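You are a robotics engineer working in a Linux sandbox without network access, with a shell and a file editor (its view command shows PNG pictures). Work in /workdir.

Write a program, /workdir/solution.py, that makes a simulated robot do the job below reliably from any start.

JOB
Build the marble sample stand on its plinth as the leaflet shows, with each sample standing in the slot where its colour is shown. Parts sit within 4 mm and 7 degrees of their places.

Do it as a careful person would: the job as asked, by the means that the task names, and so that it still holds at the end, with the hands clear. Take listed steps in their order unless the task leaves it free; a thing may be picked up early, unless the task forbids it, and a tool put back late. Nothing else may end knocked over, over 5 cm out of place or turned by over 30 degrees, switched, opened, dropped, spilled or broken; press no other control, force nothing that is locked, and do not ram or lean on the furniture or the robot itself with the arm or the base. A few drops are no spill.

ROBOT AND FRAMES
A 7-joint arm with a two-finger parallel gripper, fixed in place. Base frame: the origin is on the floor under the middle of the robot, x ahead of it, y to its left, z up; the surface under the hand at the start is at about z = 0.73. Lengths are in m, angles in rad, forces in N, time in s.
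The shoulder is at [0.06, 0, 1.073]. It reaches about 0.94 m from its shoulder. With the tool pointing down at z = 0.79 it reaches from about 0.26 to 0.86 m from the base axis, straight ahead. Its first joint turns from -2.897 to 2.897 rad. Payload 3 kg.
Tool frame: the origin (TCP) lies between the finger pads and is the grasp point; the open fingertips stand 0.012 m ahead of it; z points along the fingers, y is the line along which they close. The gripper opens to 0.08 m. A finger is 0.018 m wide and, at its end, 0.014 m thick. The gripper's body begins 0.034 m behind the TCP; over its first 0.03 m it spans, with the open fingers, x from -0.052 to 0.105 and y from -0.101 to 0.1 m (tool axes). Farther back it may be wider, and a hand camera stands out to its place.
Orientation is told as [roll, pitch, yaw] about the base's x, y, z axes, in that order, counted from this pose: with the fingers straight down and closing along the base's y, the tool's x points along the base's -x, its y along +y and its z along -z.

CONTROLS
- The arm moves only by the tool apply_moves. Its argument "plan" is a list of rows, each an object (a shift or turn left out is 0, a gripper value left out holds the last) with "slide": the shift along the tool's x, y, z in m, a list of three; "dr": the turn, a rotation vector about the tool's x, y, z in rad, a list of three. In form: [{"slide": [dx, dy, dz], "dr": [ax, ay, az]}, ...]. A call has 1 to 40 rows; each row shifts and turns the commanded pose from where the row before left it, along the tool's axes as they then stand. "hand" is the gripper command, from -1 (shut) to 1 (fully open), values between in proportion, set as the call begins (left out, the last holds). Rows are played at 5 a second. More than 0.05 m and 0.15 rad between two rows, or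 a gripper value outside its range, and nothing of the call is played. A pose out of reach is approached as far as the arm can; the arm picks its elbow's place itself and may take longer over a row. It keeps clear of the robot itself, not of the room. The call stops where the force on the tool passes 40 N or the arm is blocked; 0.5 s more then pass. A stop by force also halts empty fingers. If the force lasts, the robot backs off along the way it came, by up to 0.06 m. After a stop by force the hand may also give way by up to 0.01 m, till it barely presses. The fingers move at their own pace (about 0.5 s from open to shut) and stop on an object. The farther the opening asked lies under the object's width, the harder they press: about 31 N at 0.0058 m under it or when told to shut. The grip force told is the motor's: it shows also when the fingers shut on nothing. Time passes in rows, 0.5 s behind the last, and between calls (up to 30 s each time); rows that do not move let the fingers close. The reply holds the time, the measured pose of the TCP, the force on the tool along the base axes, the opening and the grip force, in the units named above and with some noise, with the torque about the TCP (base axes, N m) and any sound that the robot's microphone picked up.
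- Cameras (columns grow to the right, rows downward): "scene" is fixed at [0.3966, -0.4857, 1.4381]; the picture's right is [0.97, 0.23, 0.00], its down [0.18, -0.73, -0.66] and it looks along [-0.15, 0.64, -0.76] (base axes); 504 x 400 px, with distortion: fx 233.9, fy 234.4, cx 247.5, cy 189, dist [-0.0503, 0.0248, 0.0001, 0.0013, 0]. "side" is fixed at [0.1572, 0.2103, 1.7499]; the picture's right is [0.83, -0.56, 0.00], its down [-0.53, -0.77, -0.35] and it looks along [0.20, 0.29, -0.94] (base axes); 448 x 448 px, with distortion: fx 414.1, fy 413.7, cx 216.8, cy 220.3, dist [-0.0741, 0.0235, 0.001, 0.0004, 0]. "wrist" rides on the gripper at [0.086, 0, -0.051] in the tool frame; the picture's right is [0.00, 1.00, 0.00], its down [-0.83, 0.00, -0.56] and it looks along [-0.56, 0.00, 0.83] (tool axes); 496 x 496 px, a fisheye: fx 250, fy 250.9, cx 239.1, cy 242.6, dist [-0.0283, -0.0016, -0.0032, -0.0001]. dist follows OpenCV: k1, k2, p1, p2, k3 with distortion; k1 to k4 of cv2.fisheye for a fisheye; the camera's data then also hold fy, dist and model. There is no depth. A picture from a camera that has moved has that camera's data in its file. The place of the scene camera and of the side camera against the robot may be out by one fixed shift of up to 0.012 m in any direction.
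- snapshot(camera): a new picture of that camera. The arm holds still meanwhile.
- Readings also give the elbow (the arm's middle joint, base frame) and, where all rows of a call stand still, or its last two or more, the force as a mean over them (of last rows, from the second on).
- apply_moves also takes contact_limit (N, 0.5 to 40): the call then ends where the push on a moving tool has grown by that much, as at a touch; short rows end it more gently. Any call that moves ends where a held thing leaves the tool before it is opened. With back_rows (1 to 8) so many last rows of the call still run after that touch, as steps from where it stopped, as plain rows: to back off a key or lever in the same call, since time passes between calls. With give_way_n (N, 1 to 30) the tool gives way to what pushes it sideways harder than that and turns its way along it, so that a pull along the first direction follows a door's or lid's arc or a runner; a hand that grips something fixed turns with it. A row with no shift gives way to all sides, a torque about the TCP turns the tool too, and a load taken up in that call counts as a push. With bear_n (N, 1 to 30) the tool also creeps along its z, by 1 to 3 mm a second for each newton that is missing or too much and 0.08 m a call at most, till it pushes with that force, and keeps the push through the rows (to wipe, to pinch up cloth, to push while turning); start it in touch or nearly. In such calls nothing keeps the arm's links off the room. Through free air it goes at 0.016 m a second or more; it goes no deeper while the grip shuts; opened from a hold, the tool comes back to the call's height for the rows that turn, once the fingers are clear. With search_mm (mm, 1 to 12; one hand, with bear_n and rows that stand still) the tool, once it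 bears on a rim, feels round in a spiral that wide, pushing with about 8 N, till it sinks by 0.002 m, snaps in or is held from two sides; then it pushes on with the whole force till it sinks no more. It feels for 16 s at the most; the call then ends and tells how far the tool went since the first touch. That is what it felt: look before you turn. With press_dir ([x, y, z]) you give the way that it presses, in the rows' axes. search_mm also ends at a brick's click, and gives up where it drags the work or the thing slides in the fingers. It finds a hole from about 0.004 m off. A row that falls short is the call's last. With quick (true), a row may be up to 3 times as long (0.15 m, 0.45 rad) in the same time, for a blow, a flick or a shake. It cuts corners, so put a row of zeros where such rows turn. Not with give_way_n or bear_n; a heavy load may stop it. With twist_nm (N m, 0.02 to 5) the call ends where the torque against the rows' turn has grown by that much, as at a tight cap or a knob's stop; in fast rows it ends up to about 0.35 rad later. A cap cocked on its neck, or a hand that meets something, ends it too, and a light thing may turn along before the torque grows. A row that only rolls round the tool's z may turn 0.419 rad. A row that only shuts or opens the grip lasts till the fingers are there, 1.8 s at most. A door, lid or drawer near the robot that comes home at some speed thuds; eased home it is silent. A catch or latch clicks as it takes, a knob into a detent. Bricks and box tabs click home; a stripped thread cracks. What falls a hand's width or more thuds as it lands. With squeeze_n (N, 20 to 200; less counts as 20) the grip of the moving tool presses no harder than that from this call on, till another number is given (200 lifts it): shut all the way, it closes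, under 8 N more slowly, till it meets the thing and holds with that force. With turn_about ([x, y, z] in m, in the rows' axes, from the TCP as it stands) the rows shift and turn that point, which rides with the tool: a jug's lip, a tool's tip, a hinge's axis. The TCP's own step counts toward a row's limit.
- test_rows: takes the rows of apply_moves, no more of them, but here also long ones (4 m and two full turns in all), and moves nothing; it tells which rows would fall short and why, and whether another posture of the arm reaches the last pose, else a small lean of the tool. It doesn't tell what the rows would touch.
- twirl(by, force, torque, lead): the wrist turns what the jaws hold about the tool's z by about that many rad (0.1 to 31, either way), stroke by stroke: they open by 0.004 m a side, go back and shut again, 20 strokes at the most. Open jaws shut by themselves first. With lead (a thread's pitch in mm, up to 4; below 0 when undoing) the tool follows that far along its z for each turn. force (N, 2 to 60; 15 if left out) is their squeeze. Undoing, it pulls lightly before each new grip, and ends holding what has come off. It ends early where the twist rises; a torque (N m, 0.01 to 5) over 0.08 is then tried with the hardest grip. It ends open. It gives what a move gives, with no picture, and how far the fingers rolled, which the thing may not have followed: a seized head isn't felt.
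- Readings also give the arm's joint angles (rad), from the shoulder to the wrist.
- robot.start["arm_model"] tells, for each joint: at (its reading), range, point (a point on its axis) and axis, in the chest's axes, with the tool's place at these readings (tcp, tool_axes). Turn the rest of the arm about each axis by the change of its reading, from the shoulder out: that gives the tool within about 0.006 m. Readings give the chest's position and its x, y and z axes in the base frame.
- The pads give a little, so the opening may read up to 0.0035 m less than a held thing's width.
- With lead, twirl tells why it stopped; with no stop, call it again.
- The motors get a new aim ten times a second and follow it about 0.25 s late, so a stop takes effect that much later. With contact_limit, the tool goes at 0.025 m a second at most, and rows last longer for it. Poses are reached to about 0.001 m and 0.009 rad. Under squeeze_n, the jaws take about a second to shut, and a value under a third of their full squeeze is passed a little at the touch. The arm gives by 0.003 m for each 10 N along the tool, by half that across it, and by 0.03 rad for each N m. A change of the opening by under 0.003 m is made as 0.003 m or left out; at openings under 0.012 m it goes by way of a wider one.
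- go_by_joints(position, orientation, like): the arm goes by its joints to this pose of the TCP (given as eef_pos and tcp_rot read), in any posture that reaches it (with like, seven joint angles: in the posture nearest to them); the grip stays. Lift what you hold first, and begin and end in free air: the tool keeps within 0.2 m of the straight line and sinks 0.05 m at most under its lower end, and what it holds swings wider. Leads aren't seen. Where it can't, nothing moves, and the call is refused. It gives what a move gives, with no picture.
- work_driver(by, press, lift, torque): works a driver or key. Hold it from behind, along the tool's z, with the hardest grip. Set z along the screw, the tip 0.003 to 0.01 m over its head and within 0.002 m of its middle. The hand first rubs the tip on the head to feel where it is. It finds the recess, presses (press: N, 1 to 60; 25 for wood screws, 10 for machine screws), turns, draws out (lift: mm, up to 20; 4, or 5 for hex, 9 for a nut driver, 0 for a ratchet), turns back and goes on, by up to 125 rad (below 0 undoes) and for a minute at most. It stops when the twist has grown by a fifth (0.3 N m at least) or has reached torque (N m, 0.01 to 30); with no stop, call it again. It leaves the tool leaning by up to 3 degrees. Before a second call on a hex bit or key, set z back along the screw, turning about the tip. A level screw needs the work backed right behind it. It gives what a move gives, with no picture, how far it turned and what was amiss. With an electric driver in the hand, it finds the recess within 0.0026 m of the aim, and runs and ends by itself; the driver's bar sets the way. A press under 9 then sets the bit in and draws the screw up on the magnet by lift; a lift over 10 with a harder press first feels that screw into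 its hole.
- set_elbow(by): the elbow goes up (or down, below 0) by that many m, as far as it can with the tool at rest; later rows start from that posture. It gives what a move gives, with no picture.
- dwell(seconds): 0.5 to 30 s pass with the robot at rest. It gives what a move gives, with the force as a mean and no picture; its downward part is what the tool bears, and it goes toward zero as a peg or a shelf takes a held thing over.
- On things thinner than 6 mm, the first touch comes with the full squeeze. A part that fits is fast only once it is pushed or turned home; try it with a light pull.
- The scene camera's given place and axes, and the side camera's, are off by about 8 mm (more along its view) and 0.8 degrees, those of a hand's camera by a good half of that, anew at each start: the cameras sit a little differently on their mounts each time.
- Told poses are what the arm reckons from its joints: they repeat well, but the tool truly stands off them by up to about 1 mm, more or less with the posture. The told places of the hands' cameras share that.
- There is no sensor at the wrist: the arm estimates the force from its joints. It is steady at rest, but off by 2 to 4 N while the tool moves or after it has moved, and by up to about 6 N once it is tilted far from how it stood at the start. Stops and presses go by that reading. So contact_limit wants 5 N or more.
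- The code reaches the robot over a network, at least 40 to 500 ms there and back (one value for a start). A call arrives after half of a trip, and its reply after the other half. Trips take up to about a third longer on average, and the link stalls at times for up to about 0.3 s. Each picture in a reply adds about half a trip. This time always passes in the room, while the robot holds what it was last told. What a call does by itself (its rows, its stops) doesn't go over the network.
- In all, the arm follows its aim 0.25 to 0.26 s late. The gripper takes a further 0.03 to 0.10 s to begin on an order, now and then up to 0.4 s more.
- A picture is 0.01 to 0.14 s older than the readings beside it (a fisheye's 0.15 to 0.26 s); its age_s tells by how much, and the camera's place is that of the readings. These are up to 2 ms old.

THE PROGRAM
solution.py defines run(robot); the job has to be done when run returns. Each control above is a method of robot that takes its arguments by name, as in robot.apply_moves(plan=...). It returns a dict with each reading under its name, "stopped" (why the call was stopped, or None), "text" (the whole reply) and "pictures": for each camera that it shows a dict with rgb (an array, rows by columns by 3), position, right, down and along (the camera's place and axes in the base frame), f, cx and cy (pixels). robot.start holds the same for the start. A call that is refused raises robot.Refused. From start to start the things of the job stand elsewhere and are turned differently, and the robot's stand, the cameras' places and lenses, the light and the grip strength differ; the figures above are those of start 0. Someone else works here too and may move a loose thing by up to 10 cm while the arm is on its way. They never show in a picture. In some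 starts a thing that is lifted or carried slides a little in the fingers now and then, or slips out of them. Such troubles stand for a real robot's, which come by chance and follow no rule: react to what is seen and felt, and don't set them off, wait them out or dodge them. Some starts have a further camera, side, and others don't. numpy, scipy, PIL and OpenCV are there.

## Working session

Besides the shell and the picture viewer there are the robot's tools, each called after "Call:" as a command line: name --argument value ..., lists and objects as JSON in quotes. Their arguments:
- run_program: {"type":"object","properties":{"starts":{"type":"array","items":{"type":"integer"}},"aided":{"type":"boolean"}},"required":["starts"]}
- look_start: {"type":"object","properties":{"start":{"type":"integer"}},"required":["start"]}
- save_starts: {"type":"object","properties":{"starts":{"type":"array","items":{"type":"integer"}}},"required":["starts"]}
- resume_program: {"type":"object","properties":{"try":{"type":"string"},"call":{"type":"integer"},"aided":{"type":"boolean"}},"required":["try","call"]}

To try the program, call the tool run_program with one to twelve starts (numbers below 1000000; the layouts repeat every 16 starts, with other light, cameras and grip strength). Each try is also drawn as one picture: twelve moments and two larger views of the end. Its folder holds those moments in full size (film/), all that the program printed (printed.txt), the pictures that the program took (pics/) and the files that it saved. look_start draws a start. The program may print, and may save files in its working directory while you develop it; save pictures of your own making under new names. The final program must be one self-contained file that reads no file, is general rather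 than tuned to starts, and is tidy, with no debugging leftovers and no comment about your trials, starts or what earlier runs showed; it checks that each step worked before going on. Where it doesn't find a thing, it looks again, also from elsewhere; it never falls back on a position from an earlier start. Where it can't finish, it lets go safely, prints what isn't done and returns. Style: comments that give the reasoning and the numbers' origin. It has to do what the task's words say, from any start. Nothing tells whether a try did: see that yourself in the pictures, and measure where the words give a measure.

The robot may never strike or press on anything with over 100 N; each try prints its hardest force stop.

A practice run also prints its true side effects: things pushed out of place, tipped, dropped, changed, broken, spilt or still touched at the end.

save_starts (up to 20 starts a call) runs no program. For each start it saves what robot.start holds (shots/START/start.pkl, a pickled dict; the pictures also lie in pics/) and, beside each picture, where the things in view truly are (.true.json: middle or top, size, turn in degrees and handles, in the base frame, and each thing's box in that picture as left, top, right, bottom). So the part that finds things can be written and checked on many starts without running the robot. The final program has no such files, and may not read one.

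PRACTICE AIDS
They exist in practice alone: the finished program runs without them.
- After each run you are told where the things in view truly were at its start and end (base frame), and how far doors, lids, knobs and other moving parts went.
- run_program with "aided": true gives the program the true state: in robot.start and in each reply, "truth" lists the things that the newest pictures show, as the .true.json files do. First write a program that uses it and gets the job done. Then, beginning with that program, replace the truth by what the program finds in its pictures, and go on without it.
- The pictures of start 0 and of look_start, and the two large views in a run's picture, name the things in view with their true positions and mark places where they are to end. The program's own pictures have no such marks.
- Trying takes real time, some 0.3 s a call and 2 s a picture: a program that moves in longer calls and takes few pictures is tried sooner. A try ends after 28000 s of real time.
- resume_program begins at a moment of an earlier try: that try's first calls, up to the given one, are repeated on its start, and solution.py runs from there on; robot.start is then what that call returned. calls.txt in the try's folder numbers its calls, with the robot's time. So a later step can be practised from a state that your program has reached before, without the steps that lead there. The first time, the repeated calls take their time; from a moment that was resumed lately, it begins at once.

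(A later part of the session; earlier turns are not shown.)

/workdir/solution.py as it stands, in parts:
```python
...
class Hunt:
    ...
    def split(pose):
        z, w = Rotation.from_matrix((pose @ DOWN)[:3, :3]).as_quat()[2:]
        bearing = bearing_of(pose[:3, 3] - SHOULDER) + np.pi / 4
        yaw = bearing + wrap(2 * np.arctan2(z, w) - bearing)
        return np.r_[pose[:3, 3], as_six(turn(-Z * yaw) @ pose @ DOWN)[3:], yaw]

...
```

Call:
run_program --starts '[212,213,214,215,216,217,218,219,220,221,222,223]'

```text
start 212: the program ran to its end; ended at 583 s after 339 calls; force stops 0; side effects: none; picture: runs/030_start212/film.png
truly, at the start (base frame, m): stepped cheek middle [0.761, -0.191, 0.823], turned -94.0 degrees; stepped cheek middle [0.756, -0.257, 0.823], turned -94.0 degrees; slotted rail middle [0.513, -0.162, 0.742], turned 2.0 degrees; slotted rail middle [0.512, -0.351, 0.742], turned 1.0 degrees; header sign middle [0.744, 0.289, 0.759], turned -104.0 degrees; black marble sample middle [0.633, 0.317, 0.761], turned -104.0 degrees; yellow marble sample middle [0.666, 0.224, 0.761], turned -104.0 degrees; green marble sample middle [0.706, 0.383, 0.761], turned -104.0 degrees; red marble sample middle [0.686, 0.304, 0.761], turned -104.0 degrees; white marble sample middle [0.56, 0.251, 0.761], turned -104.0 degrees; blue marble sample middle [0.58, 0.33, 0.761], turned -104.0 degrees; brown marble sample middle [0.613, 0.238, 0.761], turned -104.0 degrees; pink marble sample middle [0.599, 0.41, 0.761], turned -104.0 degrees; grey marble sample middle [0.653, 0.397, 0.761], turned -104.0 degrees; white marble tile middle [0.532, 0.517, 0.737], turned -94.0 degrees; green marble tile middle [0.6, 0.519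, 0.737], turned -95.0 degrees
truly, at the end (base frame, m): stepped cheek middle [0.668, 0.104, 0.823], turned -90.0 degrees; stepped cheek middle [0.668, -0.104, 0.823], turned -90.0 degrees; slotted rail middle [0.682, 0.0, 0.824], turned 90.0 degrees; slotted rail middle [0.637, 0.0, 0.782], turned 90.0 degrees; header sign middle [0.715, 0.0, 0.903], turned -90.0 degrees; black marble sample middle [0.59, 0.062, 0.765], turned -89.0 degrees; yellow marble sample middle [0.59, 0.0, 0.765], turned -90.0 degrees; green marble sample middle [0.59, -0.062, 0.765], turned -90.0 degrees; red marble sample middle [0.636, 0.062, 0.807], turned -90.0 degrees; white marble sample middle [0.636, 0.0, 0.807], turned -90.0 degrees; blue marble sample middle [0.636, -0.061, 0.807], turned -90.0 degrees; brown marble sample middle [0.683, 0.062, 0.849], turned -90.0 degrees; pink marble sample middle [0.682, 0.0, 0.849], turned -90.0 degrees; grey marble sample middle [0.682, -0.061, 0.849], turned -90.0 degrees; stand plinth middle [0.648, 0.0, 0.741], turned -90.0 degrees; cheek holder middle [0.759, -0.224, 0.742], turned -94.0 degrees
The stand is built, and every part was seen in its place.

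start 213: the program ran to its end; ended at 516 s after 335 calls; force stops 0; side effects: none; picture: runs/030_start213/film.png
truly, at the start (base frame, m): stepped cheek middle [0.744, -0.223, 0.823], turned -77.0 degrees; stepped cheek middle [0.759, -0.287, 0.823], turned -77.0 degrees; slotted rail middle [0.564, -0.319, 0.742], turned -63.0 degrees; slotted rail middle [0.369, -0.05, 0.742], turned 73.0 degrees; header sign middle [0.647, 0.289, 0.759], turned -97.0 degrees; black marble sample middle [0.533, 0.303, 0.761], turned -97.0 degrees; yellow marble sample middle [0.577, 0.215, 0.761], turned -97.0 degrees; green marble sample middle [0.597, 0.378, 0.761], turned -97.0 degrees; red marble sample middle [0.587, 0.296, 0.761], turned -97.0 degrees; white marble sample middle [0.468, 0.228, 0.761], turned -97.0 degrees; blue marble sample middle [0.478, 0.31, 0.761], turned -97.0 degrees; brown marble sample middle [0.523, 0.222, 0.761], turned -97.0 degrees; pink marble sample middle [0.488, 0.391, 0.761], turned -97.0 degrees; grey marble sample middle [0.543, 0.384, 0.761], turned -97.0 degrees; white marble tile middle [0.532, 0.517, 0.737], turned -94.0 degrees; white marble tile middle [0.534, 0.613, 0.737], turned -85.0 degrees
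truly, at the end (base frame, m): stepped cheek middle [0.667, 0.104, 0.823], turned -90.0 degrees; stepped cheek middle [0.668, -0.104, 0.823], turned -90.0 degrees; slotted rail middle [0.681, 0.0, 0.824], turned 90.0 degrees; slotted rail middle [0.635, 0.0, 0.782], turned 90.0 degrees; header sign middle [0.714, -0.001, 0.903], turned -90.0 degrees; black marble sample middle [0.59, 0.062, 0.765], turned -90.0 degrees; yellow marble sample middle [0.59, 0.0, 0.765], turned -89.0 degrees; green marble sample middle [0.59, -0.062, 0.765], turned -89.0 degrees; red marble sample middle [0.635, 0.062, 0.807], turned -90.0 degrees; white marble sample middle [0.635, 0.0, 0.807], turned -90.0 degrees; blue marble sample middle [0.635, -0.063, 0.807], turned -90.0 degrees; brown marble sample middle [0.681, 0.062, 0.849], turned -90.0 degrees; pink marble sample middle [0.681, -0.001, 0.849], turned -90.0 degrees; grey marble sample middle [0.681, -0.062, 0.849], turned -90.0 degrees; stand plinth middle [0.648, 0.0, 0.741], turned -90.0 degrees; sample holder middle [0.563, 0.299, 0.739], turned -97.0 degrees
The stand is built, and every part was seen in its place.

start 214: the program ran to its end; ended at 496 s after 341 calls; force stops 0; side effects: none; picture: runs/030_start214/film.png
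truly, at the start (base frame, m): stepped cheek middle [0.695, 0.362, 0.823], turned -53.0 degrees; stepped cheek middle [0.735, 0.31, 0.823], turned -53.0 degrees; slotted rail middle [0.527, 0.16, 0.742], turned 62.0 degrees; slotted rail middle [0.788, 0.259, 0.742], turned 45.0 degrees; header sign middle [0.37, 0.74, 0.759], turned -48.0 degrees; black marble sample middle [0.285, 0.662, 0.761], turned -48.0 degrees; yellow marble sample middle [0.381, 0.638, 0.761], turned -48.0 degrees; green marble sample middle [0.271, 0.76, 0.761], turned -48.0 degrees; red marble sample middle [0.326, 0.699, 0.761], turned -48.0 degrees; white marble sample middle [0.299, 0.565, 0.761], turned -48.0 degrees; blue marble sample middle [0.244, 0.625, 0.761], turned -48.0 degrees; brown marble sample middle [0.34, 0.602, 0.761], turned -48.0 degrees; pink marble sample middle [0.189, 0.686, 0.761], turned -48.0 degrees; grey marble sample middle [0.23, 0.723, 0.761], turned -48.0 degrees; sample holder middle [0.307, 0.682, 0.739], turned -48.0 degrees; white marble tile middle [0.082, 0.742, 0.737], turned -49.0 degrees
truly, at the end (base frame, m): stepped cheek middle [0.47, 0.546, 0.823], turned -45.0 degrees; stepped cheek middle [0.617, 0.399, 0.823], turned -45.0 degrees; slotted rail middle [0.52, 0.45, 0.782], turned 135.0 degrees; slotted rail middle [0.553, 0.482, 0.824], turned 135.0 degrees; header sign middle [0.577, 0.506, 0.903], turned -45.0 degrees; black marble sample middle [0.444, 0.46, 0.765], turned -45.0 degrees; yellow marble sample middle [0.487, 0.417, 0.765], turned -45.0 degrees; green marble sample middle [0.531, 0.374, 0.765], turned -44.0 degrees; red marble sample middle [0.477, 0.495, 0.807], turned -45.0 degrees; white marble sample middle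 [0.52, 0.45, 0.807], turned -44.0 degrees; blue marble sample middle [0.563, 0.406, 0.807], turned -45.0 degrees; brown marble sample middle [0.509, 0.525, 0.849], turned -45.0 degrees; pink marble sample middle [0.553, 0.482, 0.849], turned -45.0 degrees; grey marble sample middle [0.598, 0.438, 0.849], turned -45.0 degrees; stand plinth middle [0.529, 0.458, 0.741], turned -45.0 degrees; cheek holder middle [0.715, 0.336, 0.742], turned -53.0 degrees
The stand is built, and every part was seen in its place.

start 215: the program ran to its end; ended at 503 s after 332 calls; force stops 0; side effects: none; picture: runs/030_start215/film.png
truly, at the start (base frame, m): stepped cheek middle [0.733, 0.453, 0.823], turned -49.0 degrees; stepped cheek middle [0.777, 0.403, 0.823], turned -49.0 degrees; slotted rail middle [0.495, 0.212, 0.742], turned -18.0 degrees; slotted rail middle [0.69, 0.274, 0.742], turned -57.0 degrees; header sign middle [0.265, 0.714, 0.759], turned -41.0 degrees; black marble sample middle [0.189, 0.627, 0.761], turned -41.0 degrees; yellow marble sample middle [0.287, 0.614, 0.761], turned -41.0 degrees; green marble sample middle [0.164, 0.723, 0.761], turned -41.0 degrees; red marble sample middle [0.225, 0.669, 0.761], turned -41.0 degrees; white marble sample middle [0.214, 0.532, 0.761], turned -41.0 degrees; blue marble sample middle [0.153, 0.586, 0.761], turned -41.0 degrees; brown marble sample middle [0.25, 0.573, 0.761], turned -41.0 degrees; pink marble sample middle [0.091, 0.641, 0.761], turned -41.0 degrees; grey marble sample middle [0.128, 0.682, 0.761], turned -41.0 degrees; stand plinth middle [0.494, 0.494, 0.741], turned -45.0 degrees; sample holder middle [0.209, 0.65, 0.739], turned -41.0 degrees
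truly, at the end (base frame, m): stepped cheek middle [0.435, 0.582, 0.823], turned -45.0 degrees; stepped cheek middle [0.582, 0.434, 0.823], turned -45.0 degrees; slotted rail middle [0.486, 0.485, 0.782], turned -45.0 degrees; slotted rail middle [0.519, 0.518, 0.824], turned -45.0 degrees; header sign middle [0.541, 0.541, 0.903], turned -45.0 degrees; black marble sample middle [0.409, 0.496, 0.765], turned -45.0 degrees; yellow marble sample middle [0.452, 0.453, 0.765], turned -45.0 degrees; green marble sample middle [0.496, 0.409, 0.765], turned -45.0 degrees; red marble sample middle [0.442, 0.529, 0.807], turned -45.0 degrees; white marble sample middle [0.485, 0.485, 0.807], turned -45.0 degrees; blue marble sample middle [0.53, 0.441, 0.807], turned -45.0 degrees; brown marble sample middle [0.475, 0.561, 0.849], turned -45.0 degrees; pink marble sample middle [0.519, 0.518, 0.849], turned -45.0 degrees; grey marble sample middle [0.562, 0.474, 0.849], turned -45.0 degrees; stand plinth middle [0.494, 0.494, 0.741], turned -45.0 degrees; sample holder middle [0.209, 0.65, 0.739], turned -41.0 degrees
The stand is built, and every part was seen in its place.

start 216: the program ran to its end; ended at 503 s after 344 calls; force stops 0; side effects: none; picture: runs/030_start216/film.png
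truly, at the start (base frame, m): stepped cheek middle [0.812, 0.38, 0.823], turned -48.0 degrees; stepped cheek middle [0.856, 0.331, 0.823], turned -48.0 degrees; slotted rail middle [0.62, 0.171, 0.742], turned 141.0 degrees; slotted rail middle [0.754, 0.202, 0.742], turned -36.0 degrees; header sign middle [0.412, 0.669, 0.759], turned -48.0 degrees; black marble sample middle [0.327, 0.591, 0.761], turned -48.0 degrees; yellow marble sample middle [0.423, 0.568, 0.761], turned -48.0 degrees; green marble sample middle [0.312, 0.689, 0.761], turned -48.0 degrees; red marble sample middle [0.367, 0.628, 0.761], turned -48.0 degrees; white marble sample middle [0.342, 0.493, 0.761], turned -48.0 degrees; blue marble sample middle [0.286, 0.554, 0.761], turned -48.0 degrees; brown marble sample middle [0.382, 0.531, 0.761], turned -48.0 degrees; pink marble sample middle [0.231, 0.614, 0.761], turned -48.0 degrees; grey marble sample middle [0.271, 0.652, 0.761], turned -48.0 degrees; sample holder middle [0.349, 0.611, 0.739], turned -48.0 degrees; white marble tile middle [0.152, 0.742, 0.737], turned -49.0 degrees
truly, at the end (base frame, m): stepped cheek middle [0.54, 0.546, 0.823], turned -45.0 degrees; stepped cheek middle [0.687, 0.399, 0.823], turned -45.0 degrees; slotted rail middle [0.591, 0.45, 0.782], turned 135.0 degrees; slotted rail middle [0.623, 0.482, 0.824], turned -45.0 degrees; header sign middle [0.647, 0.505, 0.903], turned -45.0 degrees; black marble sample middle [0.515, 0.461, 0.765], turned -45.0 degrees; yellow marble sample middle [0.558, 0.417, 0.765], turned -45.0 degrees; green marble sample middle [0.602, 0.373, 0.765], turned -45.0 degrees; red marble sample middle [0.547, 0.493, 0.807], turned -45.0 degrees; white marble sample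 middle [0.591, 0.449, 0.807], turned -45.0 degrees; blue marble sample middle [0.634, 0.406, 0.807], turned -45.0 degrees; brown marble sample middle [0.58, 0.525, 0.849], turned -45.0 degrees; pink marble sample middle [0.623, 0.482, 0.849], turned -45.0 degrees; grey marble sample middle [0.667, 0.438, 0.849], turned -45.0 degrees; stand plinth middle [0.6, 0.458, 0.741], turned -45.0 degrees; sample holder middle [0.349, 0.611, 0.739], turned -48.0 degrees
The stand is built, and every part was seen in its place.

start 217: the program ran to its end; ended at 476 s after 321 calls; force stops 0; side effects: none; picture: runs/030_start217/film.png
truly, at the start (base frame, m): stepped cheek middle [0.809, -0.176, 0.823], turned -91.0 degrees; stepped cheek middle [0.808, -0.242, 0.823], turned -91.0 degrees; slotted rail middle [0.386, -0.285, 0.742], turned -44.0 degrees; slotted rail middle [0.626, -0.273, 0.742], turned -97.0 degrees; header sign middle [0.704, 0.331, 0.759], turned -85.0 degrees; black marble sample middle [0.59, 0.321, 0.761], turned -85.0 degrees; yellow marble sample middle [0.652, 0.244, 0.761], turned -85.0 degrees; green marble sample middle [0.637, 0.408, 0.761], turned -85.0 degrees; red marble sample middle [0.645, 0.326, 0.761], turned -85.0 degrees; white marble sample middle [0.542, 0.234, 0.761], turned -85.0 degrees; blue marble sample middle [0.535, 0.316, 0.761], turned -85.0 degrees; brown marble sample middle [0.597, 0.239, 0.761], turned -85.0 degrees; pink marble sample middle [0.528, 0.398, 0.761], turned -85.0 degrees; grey marble sample middle [0.582, 0.403, 0.761], turned -85.0 degrees; stand plinth middle [0.648, 0.0, 0.741], turned -90.0 degrees; sample holder middle [0.62, 0.324, 0.739], turned -85.0 degrees
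truly, at the end (base frame, m): stepped cheek middle [0.667, 0.104, 0.823], turned -90.0 degrees; stepped cheek middle [0.668, -0.104, 0.823], turned -90.0 degrees; slotted rail middle [0.636, 0.0, 0.782], turned 90.0 degrees; slotted rail middle [0.681, 0.0, 0.824], turned -90.0 degrees; header sign middle [0.714, 0.0, 0.903], turned -90.0 degrees; black marble sample middle [0.59, 0.062, 0.765], turned -90.0 degrees; yellow marble sample middle [0.59, 0.0, 0.765], turned -90.0 degrees; green marble sample middle [0.59, -0.062, 0.765], turned -90.0 degrees; red marble sample middle [0.636, 0.062, 0.807], turned -90.0 degrees; white marble sample middle [0.635, 0.0, 0.807], turned -90.0 degrees; blue marble sample middle [0.635, -0.062, 0.807], turned -90.0 degrees; brown marble sample middle [0.681, 0.062, 0.849], turned -90.0 degrees; pink marble sample middle [0.681, 0.0, 0.849], turned -90.0 degrees; grey marble sample middle [0.682, -0.062, 0.849], turned -90.0 degrees; stand plinth middle [0.648, 0.0, 0.741], turned -90.0 degrees; sample holder middle [0.62, 0.324, 0.739], turned -85.0 degrees
The stand is built, and every part was seen in its place.

start 218: the program ran to its end; ended at 515 s after 327 calls; force stops 0; side effects: none; picture: runs/030_start218/film.png
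truly, at the start (base frame, m): stepped cheek middle [0.743, 0.498, 0.823], turned -39.0 degrees; stepped cheek middle [0.794, 0.456, 0.823], turned -39.0 degrees; slotted rail middle [0.596, 0.155, 0.742], turned -36.0 degrees; slotted rail middle [0.718, 0.197, 0.742], turned -24.0 degrees; header sign middle [0.328, 0.622, 0.759], turned -40.0 degrees; black marble sample middle [0.254, 0.534, 0.761], turned -40.0 degrees; yellow marble sample middle [0.352, 0.524, 0.761], turned -40.0 degrees; green marble sample middle [0.226, 0.629, 0.761], turned -40.0 degrees; red marble sample middle [0.289, 0.576, 0.761], turned -40.0 degrees; white marble sample middle [0.281, 0.439, 0.761], turned -40.0 degrees; blue marble sample middle [0.218, 0.492, 0.761], turned -40.0 degrees; brown marble sample middle [0.317, 0.482, 0.761], turned -40.0 degrees; pink marble sample middle [0.156, 0.545, 0.761], turned -40.0 degrees; grey marble sample middle [0.191, 0.587, 0.761], turned -40.0 degrees; sample holder middle [0.273, 0.557, 0.739], turned -40.0 degrees; white marble tile middle [0.117, 0.707, 0.737], turned -49.0 degrees
truly, at the end (base frame, m): stepped cheek middle [0.505, 0.511, 0.823], turned -45.0 degrees; stepped cheek middle [0.652, 0.363, 0.823], turned -45.0 degrees; slotted rail middle [0.556, 0.415, 0.782], turned -45.0 degrees; slotted rail middle [0.588, 0.447, 0.824], turned -45.0 degrees; header sign middle [0.612, 0.47, 0.903], turned -45.0 degrees; black marble sample middle [0.48, 0.425, 0.765], turned -45.0 degrees; yellow marble sample middle [0.523, 0.382, 0.765], turned -45.0 degrees; green marble sample middle [0.568, 0.338, 0.765], turned -44.0 degrees; red marble sample middle [0.512, 0.459, 0.807], turned -45.0 degrees; white marble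 sample middle [0.555, 0.415, 0.807], turned -45.0 degrees; blue marble sample middle [0.599, 0.371, 0.807], turned -45.0 degrees; brown marble sample middle [0.544, 0.491, 0.849], turned -45.0 degrees; pink marble sample middle [0.588, 0.447, 0.849], turned -45.0 degrees; grey marble sample middle [0.631, 0.403, 0.849], turned -45.0 degrees; stand plinth middle [0.564, 0.423, 0.741], turned -45.0 degrees; sample holder middle [0.273, 0.557, 0.739], turned -40.0 degrees
The stand is built, and every part was seen in its place.

start 219: the program ran to its end; ended at 634 s after 347 calls; force stops 0; side effects: none; picture: runs/030_start219/film.png
truly, at the start (base frame, m): stepped cheek middle [0.711, -0.099, 0.823], turned -69.0 degrees; stepped cheek middle [0.734, -0.161, 0.823], turned -69.0 degrees; slotted rail middle [0.429, -0.009, 0.742], turned 63.0 degrees; slotted rail middle [0.56, -0.162, 0.742], turned 95.0 degrees; header sign middle [0.647, 0.412, 0.759], turned -81.0 degrees; black marble sample middle [0.534, 0.394, 0.761], turned -81.0 degrees; yellow marble sample middle [0.601, 0.321, 0.761], turned -81.0 degrees; green marble sample middle [0.575, 0.483, 0.761], turned -81.0 degrees; red marble sample middle [0.588, 0.402, 0.761], turned -81.0 degrees; white marble sample middle [0.492, 0.304, 0.761], turned -81.0 degrees; blue marble sample middle [0.479, 0.385, 0.761], turned -81.0 degrees; brown marble sample middle [0.546, 0.313, 0.761], turned -81.0 degrees; pink marble sample middle [0.466, 0.466, 0.761], turned -81.0 degrees; grey marble sample middle [0.521, 0.475, 0.761], turned -81.0 degrees; sample holder middle [0.563, 0.398, 0.739], turned -81.0 degrees; stand plinth middle [0.648, 0.1, 0.741], turned -90.0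 degrees
truly, at the end (base frame, m): stepped cheek middle [0.668, 0.204, 0.823], turned -90.0 degrees; stepped cheek middle [0.668, -0.004, 0.823], turned -90.0 degrees; slotted rail middle [0.636, 0.1, 0.782], turned 90.0 degrees; slotted rail middle [0.682, 0.101, 0.824], turned 90.0 degrees; header sign middle [0.715, 0.101, 0.903], turned -90.0 degrees; black marble sample middle [0.59, 0.162, 0.765], turned -90.0 degrees; yellow marble sample middle [0.59, 0.101, 0.765], turned -90.0 degrees; green marble sample middle [0.59, 0.039, 0.765], turned -90.0 degrees; red marble sample middle [0.637, 0.161, 0.807], turned -90.0 degrees; white marble sample middle [0.636, 0.1, 0.807], turned -90.0 degrees; blue marble sample middle [0.636, 0.038, 0.807], turned -90.0 degrees; brown marble sample middle [0.681, 0.163, 0.849], turned -90.0 degrees; pink marble sample middle [0.681, 0.101, 0.849], turned -90.0 degrees; grey marble sample middle [0.682, 0.039, 0.849], turned -90.0 degrees; stand plinth middle [0.648, 0.1, 0.741], turned -90.0 degrees; cheek holder middle [0.723, -0.13, 0.742], turned -69.0 degrees
The stand is built, and every part was seen in its place.

start 220: the program ran to its end; ended at 551 s after 330 calls; force stops 0; side effects: none; picture: runs/030_start220/film.png
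truly, at the start (base frame, m): stepped cheek middle [0.642, 0.513, 0.823], turned -63.0 degrees; stepped cheek middle [0.672, 0.455, 0.823], turned -63.0 degrees; slotted rail middle [0.29, 0.353, 0.742], turned -105.0 degrees; slotted rail middle [0.581, 0.317, 0.742], turned -60.0 degrees; header sign middle [0.241, 0.792, 0.759], turned -39.0 degrees; black marble sample middle [0.169, 0.703, 0.761], turned -39.0 degrees; yellow marble sample middle [0.267, 0.694, 0.761], turned -39.0 degrees; green marble sample middle [0.14, 0.797, 0.761], turned -39.0 degrees; red marble sample middle [0.203, 0.745, 0.761], turned -39.0 degrees; white marble sample middle [0.198, 0.608, 0.761], turned -39.0 degrees; blue marble sample middle [0.134, 0.66, 0.761], turned -39.0 degrees; brown marble sample middle [0.232, 0.651, 0.761], turned -39.0 degrees; pink marble sample middle [0.07, 0.712, 0.761], turned -39.0 degrees; grey marble sample middle [0.105, 0.754, 0.761], turned -39.0 degrees
truly, at the end (base frame, m): stepped cheek middle [0.363, 0.652, 0.823], turned -45.0 degrees; stepped cheek middle [0.51, 0.505, 0.823], turned -45.0 degrees; slotted rail middle [0.414, 0.556, 0.782], turned -45.0 degrees; slotted rail middle [0.446, 0.588, 0.824], turned -45.0 degrees; header sign middle [0.469, 0.611, 0.903], turned -45.0 degrees; black marble sample middle [0.338, 0.566, 0.765], turned -45.0 degrees; yellow marble sample middle [0.382, 0.524, 0.765], turned -45.0 degrees; green marble sample middle [0.425, 0.479, 0.765], turned -45.0 degrees; red marble sample middle [0.371, 0.6, 0.807], turned -45.0 degrees; white marble sample middle [0.414, 0.556, 0.807], turned -45.0 degrees; blue marble sample middle [0.457, 0.511, 0.807], turned -45.0 degrees; brown marble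 sample middle [0.403, 0.632, 0.849], turned -45.0 degrees; pink marble sample middle [0.446, 0.588, 0.849], turned -45.0 degrees; grey marble sample middle [0.49, 0.544, 0.849], turned -45.0 degrees; stand plinth middle [0.423, 0.564, 0.741], turned -45.0 degrees; sample holder middle [0.188, 0.726, 0.739], turned -39.0 degrees
The stand is built, and every part was seen in its place.

start 221: the program ran to its end; ended at 604 s after 335 calls; force stops 0; side effects: none; picture: runs/030_start221/film.png
truly, at the start (base frame, m): stepped cheek middle [0.717, -0.32, 0.823], turned -92.0 degrees; stepped cheek middle [0.714, -0.386, 0.823], turned -92.0 degrees; slotted rail middle [0.486, -0.117, 0.742], turned 96.0 degrees; slotted rail middle [0.503, -0.38, 0.742], turned 104.0 degrees; header sign middle [0.717, 0.168, 0.759], turned -114.0 degrees; black marble sample middle [0.611, 0.214, 0.761], turned -114.0 degrees; yellow marble sample middle [0.629, 0.117, 0.761], turned -114.0 degrees; green marble sample middle [0.695, 0.267, 0.761], turned -114.0 degrees; red marble sample middle [0.662, 0.192, 0.761], turned -114.0 degrees; white marble sample middle [0.528, 0.161, 0.761], turned -114.0 degrees; blue marble sample middle [0.561, 0.236, 0.761], turned -114.0 degrees; brown marble sample middle [0.578, 0.139, 0.761], turned -114.0 degrees; pink marble sample middle [0.594, 0.311, 0.761], turned -114.0 degrees; grey marble sample middle [0.644, 0.289, 0.761], turned -114.0 degrees
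truly, at the end (base frame, m): stepped cheek middle [0.667, 0.004, 0.823], turned -90.0 degrees; stepped cheek middle [0.668, -0.204, 0.823], turned -90.0 degrees; slotted rail middle [0.635, -0.099, 0.782], turned 90.0 degrees; slotted rail middle [0.681, -0.1, 0.824], turned 90.0 degrees; header sign middle [0.714, -0.1, 0.903], turned -90.0 degrees; black marble sample middle [0.59, -0.037, 0.765], turned -90.0 degrees; yellow marble sample middle [0.59, -0.1, 0.765], turned -90.0 degrees; green marble sample middle [0.59, -0.162, 0.765], turned -90.0 degrees; red marble sample middle [0.635, -0.037, 0.807], turned -90.0 degrees; white marble sample middle [0.635, -0.099, 0.807], turned -90.0 degrees; blue marble sample middle [0.636, -0.161, 0.807], turned -90.0 degrees; brown marble sample middle [0.681, -0.038, 0.849], turned -90.0 degrees; pink marble sample middle [0.681, -0.1, 0.849], turned -90.0 degrees; grey marble sample middle [0.681, -0.161, 0.849], turned -90.0 degrees; stand plinth middle [0.648, -0.1, 0.741], turned -90.0 degrees; sample holder middle [0.639, 0.202, 0.739], turned -114.0 degrees
The stand is built, and every part was seen in its place.

start 222: the program ran to its end; ended at 611 s after 372 calls; force stops 0; side effects: none; picture: runs/030_start222/film.png
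truly, at the start (base frame, m): stepped cheek middle [0.776, 0.425, 0.823], turned -47.0 degrees; stepped cheek middle [0.821, 0.377, 0.823], turned -47.0 degrees; slotted rail middle [0.566, 0.067, 0.742], turned -27.0 degrees; slotted rail middle [0.776, 0.192, 0.742], turned -150.0 degrees; header sign middle [0.33, 0.664, 0.759], turned -59.0 degrees; black marble sample middle [0.232, 0.605, 0.761], turned -59.0 degrees; yellow marble sample middle [0.321, 0.563, 0.761], turned -59.0 degrees; green marble sample middle [0.237, 0.703, 0.761], turned -59.0 degrees; red marble sample middle [0.279, 0.633, 0.761], turned -59.0 degrees; white marble sample middle [0.227, 0.506, 0.761], turned -59.0 degrees; blue marble sample middle [0.185, 0.577, 0.761], turned -59.0 degrees; brown marble sample middle [0.274, 0.535, 0.761], turned -59.0 degrees; pink marble sample middle [0.142, 0.647, 0.761], turned -59.0 degrees; grey marble sample middle [0.19, 0.675, 0.761], turned -59.0 degrees; stand plinth middle [0.529, 0.458, 0.741], turned -45.0 degrees; sample holder middle [0.257, 0.62, 0.739], turned -59.0 degrees
truly, at the end (base frame, m): stepped cheek middle [0.469, 0.545, 0.823], turned -45.0 degrees; stepped cheek middle [0.617, 0.399, 0.823], turned -45.0 degrees; slotted rail middle [0.52, 0.449, 0.782], turned -45.0 degrees; slotted rail middle [0.552, 0.482, 0.824], turned -45.0 degrees; header sign middle [0.576, 0.505, 0.903], turned -45.0 degrees; black marble sample middle [0.444, 0.46, 0.765], turned -45.0 degrees; yellow marble sample middle [0.488, 0.417, 0.765], turned -45.0 degrees; green marble sample middle [0.531, 0.373, 0.765], turned -44.0 degrees; red marble sample middle [0.476, 0.493, 0.807], turned -44.0 degrees; white marble sample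 middle [0.52, 0.449, 0.807], turned -45.0 degrees; blue marble sample middle [0.563, 0.406, 0.807], turned -45.0 degrees; brown marble sample middle [0.508, 0.525, 0.849], turned -45.0 degrees; pink marble sample middle [0.552, 0.482, 0.849], turned -45.0 degrees; grey marble sample middle [0.597, 0.438, 0.849], turned -44.0 degrees; stand plinth middle [0.529, 0.458, 0.741], turned -45.0 degrees; sample holder middle [0.257, 0.62, 0.739], turned -59.0 degrees
The centre sample of the back row: the arm was stopped on its way (stopped in row 10: the held thing left the tool; the commanded pose is now the measured one).
The stand is built, and every part was seen in its place.

start 223: the program ran to its end; ended at 698 s after 354 calls; force stops 0; side effects: none; picture: runs/030_start223/film.png
truly, at the start (base frame, m): stepped cheek middle [0.615, 0.441, 0.823], turned -54.0 degrees; stepped cheek middle [0.654, 0.387, 0.823], turned -54.0 degrees; slotted rail middle [0.6, 0.284, 0.742], turned -48.0 degrees; slotted rail middle [0.444, 0.306, 0.742], turned 155.0 degrees; header sign middle [0.27, 0.831, 0.759], turned -37.0 degrees; black marble sample middle [0.201, 0.739, 0.761], turned -37.0 degrees; yellow marble sample middle [0.299, 0.733, 0.761], turned -37.0 degrees; green marble sample middle [0.169, 0.833, 0.761], turned -37.0 degrees; red marble sample middle [0.234, 0.783, 0.761], turned -37.0 degrees; white marble sample middle [0.233, 0.646, 0.761], turned -37.0 degrees; blue marble sample middle [0.167, 0.696, 0.761], turned -37.0 degrees; brown marble sample middle [0.266, 0.69, 0.761], turned -37.0 degrees; pink marble sample middle [0.102, 0.745, 0.761], turned -37.0 degrees; grey marble sample middle [0.135, 0.789,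 0.761], turned -37.0 degrees
truly, at the end (base frame, m): stepped cheek middle [0.364, 0.652, 0.823], turned -45.0 degrees; stepped cheek middle [0.51, 0.505, 0.823], turned -45.0 degrees; slotted rail middle [0.446, 0.588, 0.824], turned -45.0 degrees; slotted rail middle [0.414, 0.556, 0.782], turned 135.0 degrees; header sign middle [0.469, 0.612, 0.903], turned -45.0 degrees; black marble sample middle [0.338, 0.567, 0.765], turned -45.0 degrees; yellow marble sample middle [0.382, 0.523, 0.765], turned -45.0 degrees; green marble sample middle [0.426, 0.48, 0.765], turned -45.0 degrees; red marble sample middle [0.37, 0.601, 0.807], turned -46.0 degrees; white marble sample middle [0.414, 0.556, 0.807], turned -45.0 degrees; blue marble sample middle [0.457, 0.512, 0.807], turned -45.0 degrees; brown marble sample middle [0.402, 0.632, 0.849], turned -45.0 degrees; pink marble sample middle [0.446, 0.588, 0.849], turned -45.0 degrees; grey marble sample middle [0.489, 0.544, 0.849], turned -45.0 degrees; stand plinth middle [0.423, 0.564, 0.741], turned -45.0 degrees; cheek holder middle [0.634, 0.414, 0.742], turned -54.0 degrees
The front rail: it is not where it was.
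The stand is built, and every part was seen in its place.
```

View /workdir/runs/030_start222/film.png

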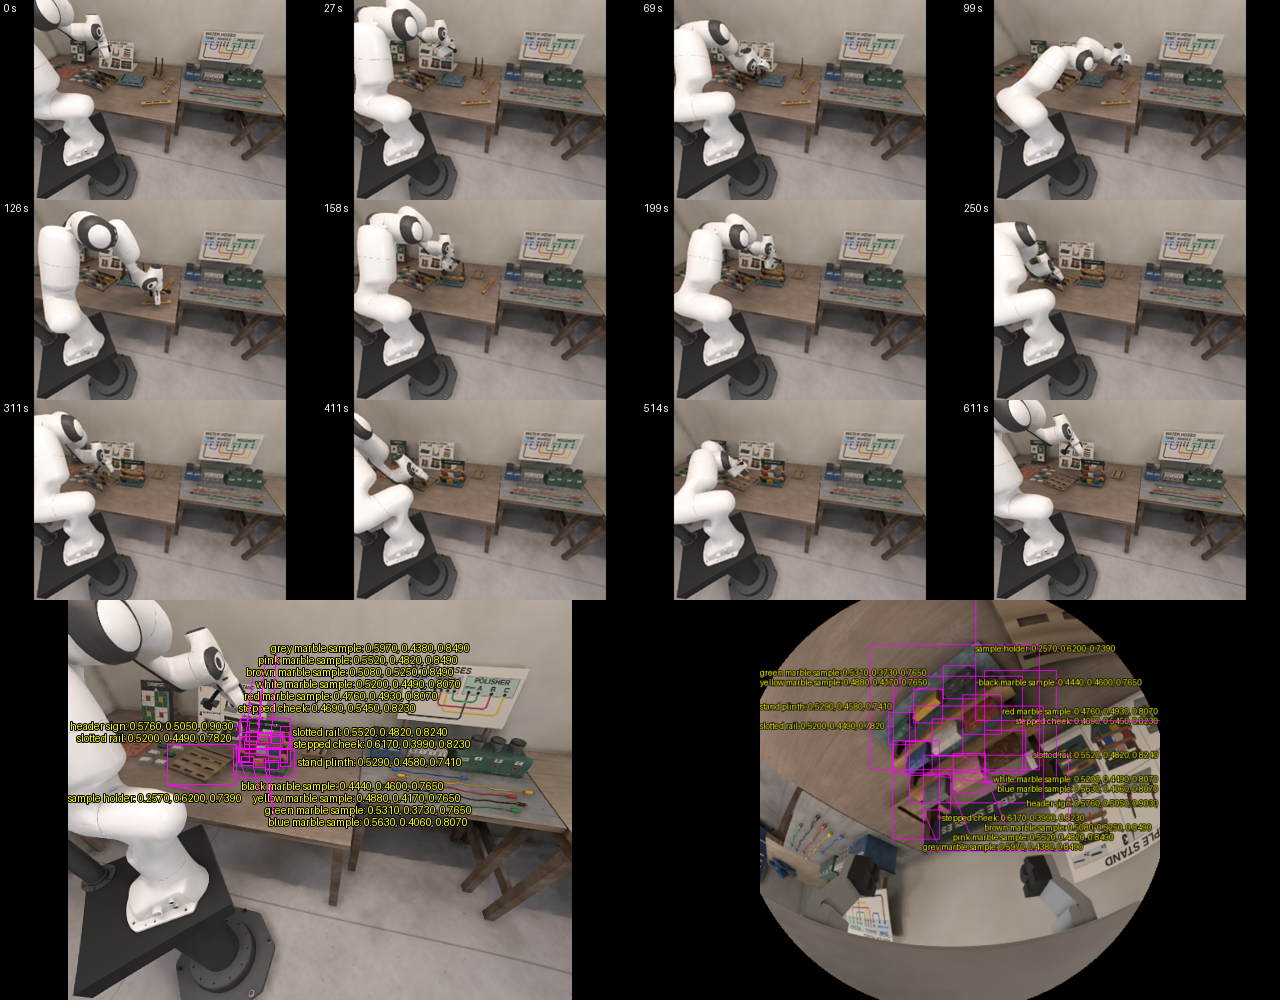

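View /workdir/runs/030_start223/film.png

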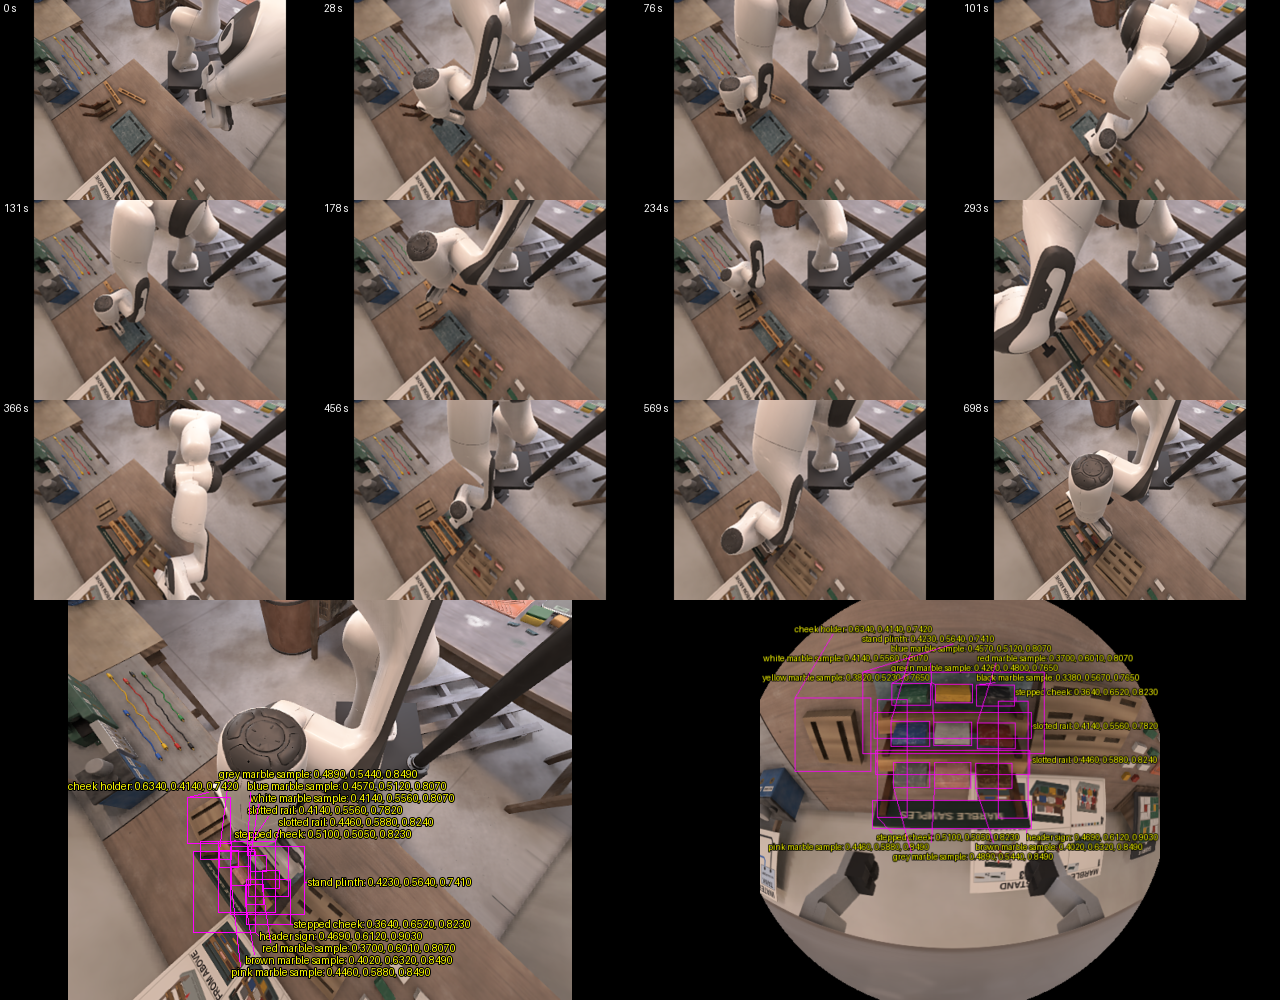

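```bash
cd /workdir && cat > /tmp/meas.py <<'P'
import numpy as np
# end positions as told by run_program (mm): cheeks, front rail, back rail, header, nine samples; plinth
R={
212:((648,0,-90),"668 104 668 -104 637 0 682 0 715 0 590 62 590 0 590 -62 636 62 636 0 636 -61 683 62 682 0 682 -61"),
213:((648,0,-90),"667 104 668 -104 635 0 681 0 714 -1 590 62 590 0 590 -62 635 62 635 0 635 -63 681 62 681 -1 681 -62"),
214:((529,458,-45),"470 546 617 399 520 450 553 482 577 506 444 460 487 417 531 374 477 495 520 450 563 406 509 525 553 482 598 438"),
215:((494,494,-45),"435 582 582 434 486 485 519 518 541 541 409 496 452 453 496 409 442 529 485 485 530 441 475 561 519 518 562 474"),
216:((600,458,-45),"540 546 687 399 591 450 623 482 647 505 515 461 558 417 602 373 547 493 591 449 634 406 580 525 623 482 667 438"),
217:((648,0,-90),"667 104 668 -104 636 0 681 0 714 0 590 62 590 0 590 -62 636 62 635 0 635 -62 681 62 681 0 682 -62"),
218:((564,423,-45),"505 511 652 363 556 415 588 447 612 470 480 425 523 382 568 338 512 459 555 415 599 371 544 491 588 447 631 403"),
219:((648,100,-90),"668 204 668 -4 636 100 682 101 715 101 590 162 590 101 590 39 637 161 636 100 636 38 681 163 681 101 682 39"),
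220:((423,564,-45),"363 652 510 505 414 556 446 588 469 611 338 566 382 524 425 479 371 600 414 556 457 511 403 632 446 588 490 544"),
221:((648,-100,-90),"667 4 668 -204 635 -99 681 -100 714 -100 590 -37 590 -100 590 -162 635 -37 635 -99 636 -161 681 -38 681 -100 681 -161"),
222:((529,458,-45),"469 545 617 399 520 449 552 482 576 505 444 460 488 417 531 373 476 493 520 449 563 406 508 525 552 482 597 438"),
223:((423,564,-45),"364 652 510 505 414 556 446 588 469 612 338 567 382 523 426 480 370 601 414 556 457 512 402 632 446 588 489 544")}
nom=np.array([(-104,20),(104,20),(0,-12),(0,34),(0,66)]+[(x,y) for y in(-58,-12,34) for x in(-62,0,62)])
for s,((x,y,a),t) in R.items():
    p=np.array(t.split(),float).reshape(-1,2)-(x,y); a=np.radians(a)
    q=p@np.array([[np.cos(a),-np.sin(a)],[np.sin(a),np.cos(a)]])
    print(s,'worst offset %.1f mm'%np.linalg.norm(q-nom,axis=1).max())
P
python /tmp/meas.py; cmp solution.py runs/030_start222/solution.py && echo same; grep -n -i 'left the tool' runs/030_start222/calls.txt | head; ls runs/030_start222 runs/030_start222/pics | head -20
```

```text
212 worst offset 1.0 mm
213 worst offset 1.4 mm
214 worst offset 1.9 mm
215 worst offset 1.2 mm
216 worst offset 1.4 mm
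217 worst offset 1.0 mm
218 worst offset 1.4 mm
219 worst offset 1.4 mm
220 worst offset 1.5 mm
221 worst offset 1.4 mm
222 worst offset 1.5 mm
223 worst offset 1.9 mm
same
runs/030_start222:
calls.txt
film
film.png
pics
printed.txt
solution.py

runs/030_start222/pics:
000_scene.json
000_scene.png
000_side.json
000_side.png
000_wrist.json
000_wrist.png
002_wrist.json
002_wrist.png
005_wrist.json
005_wrist.png
007_wrist.json
```

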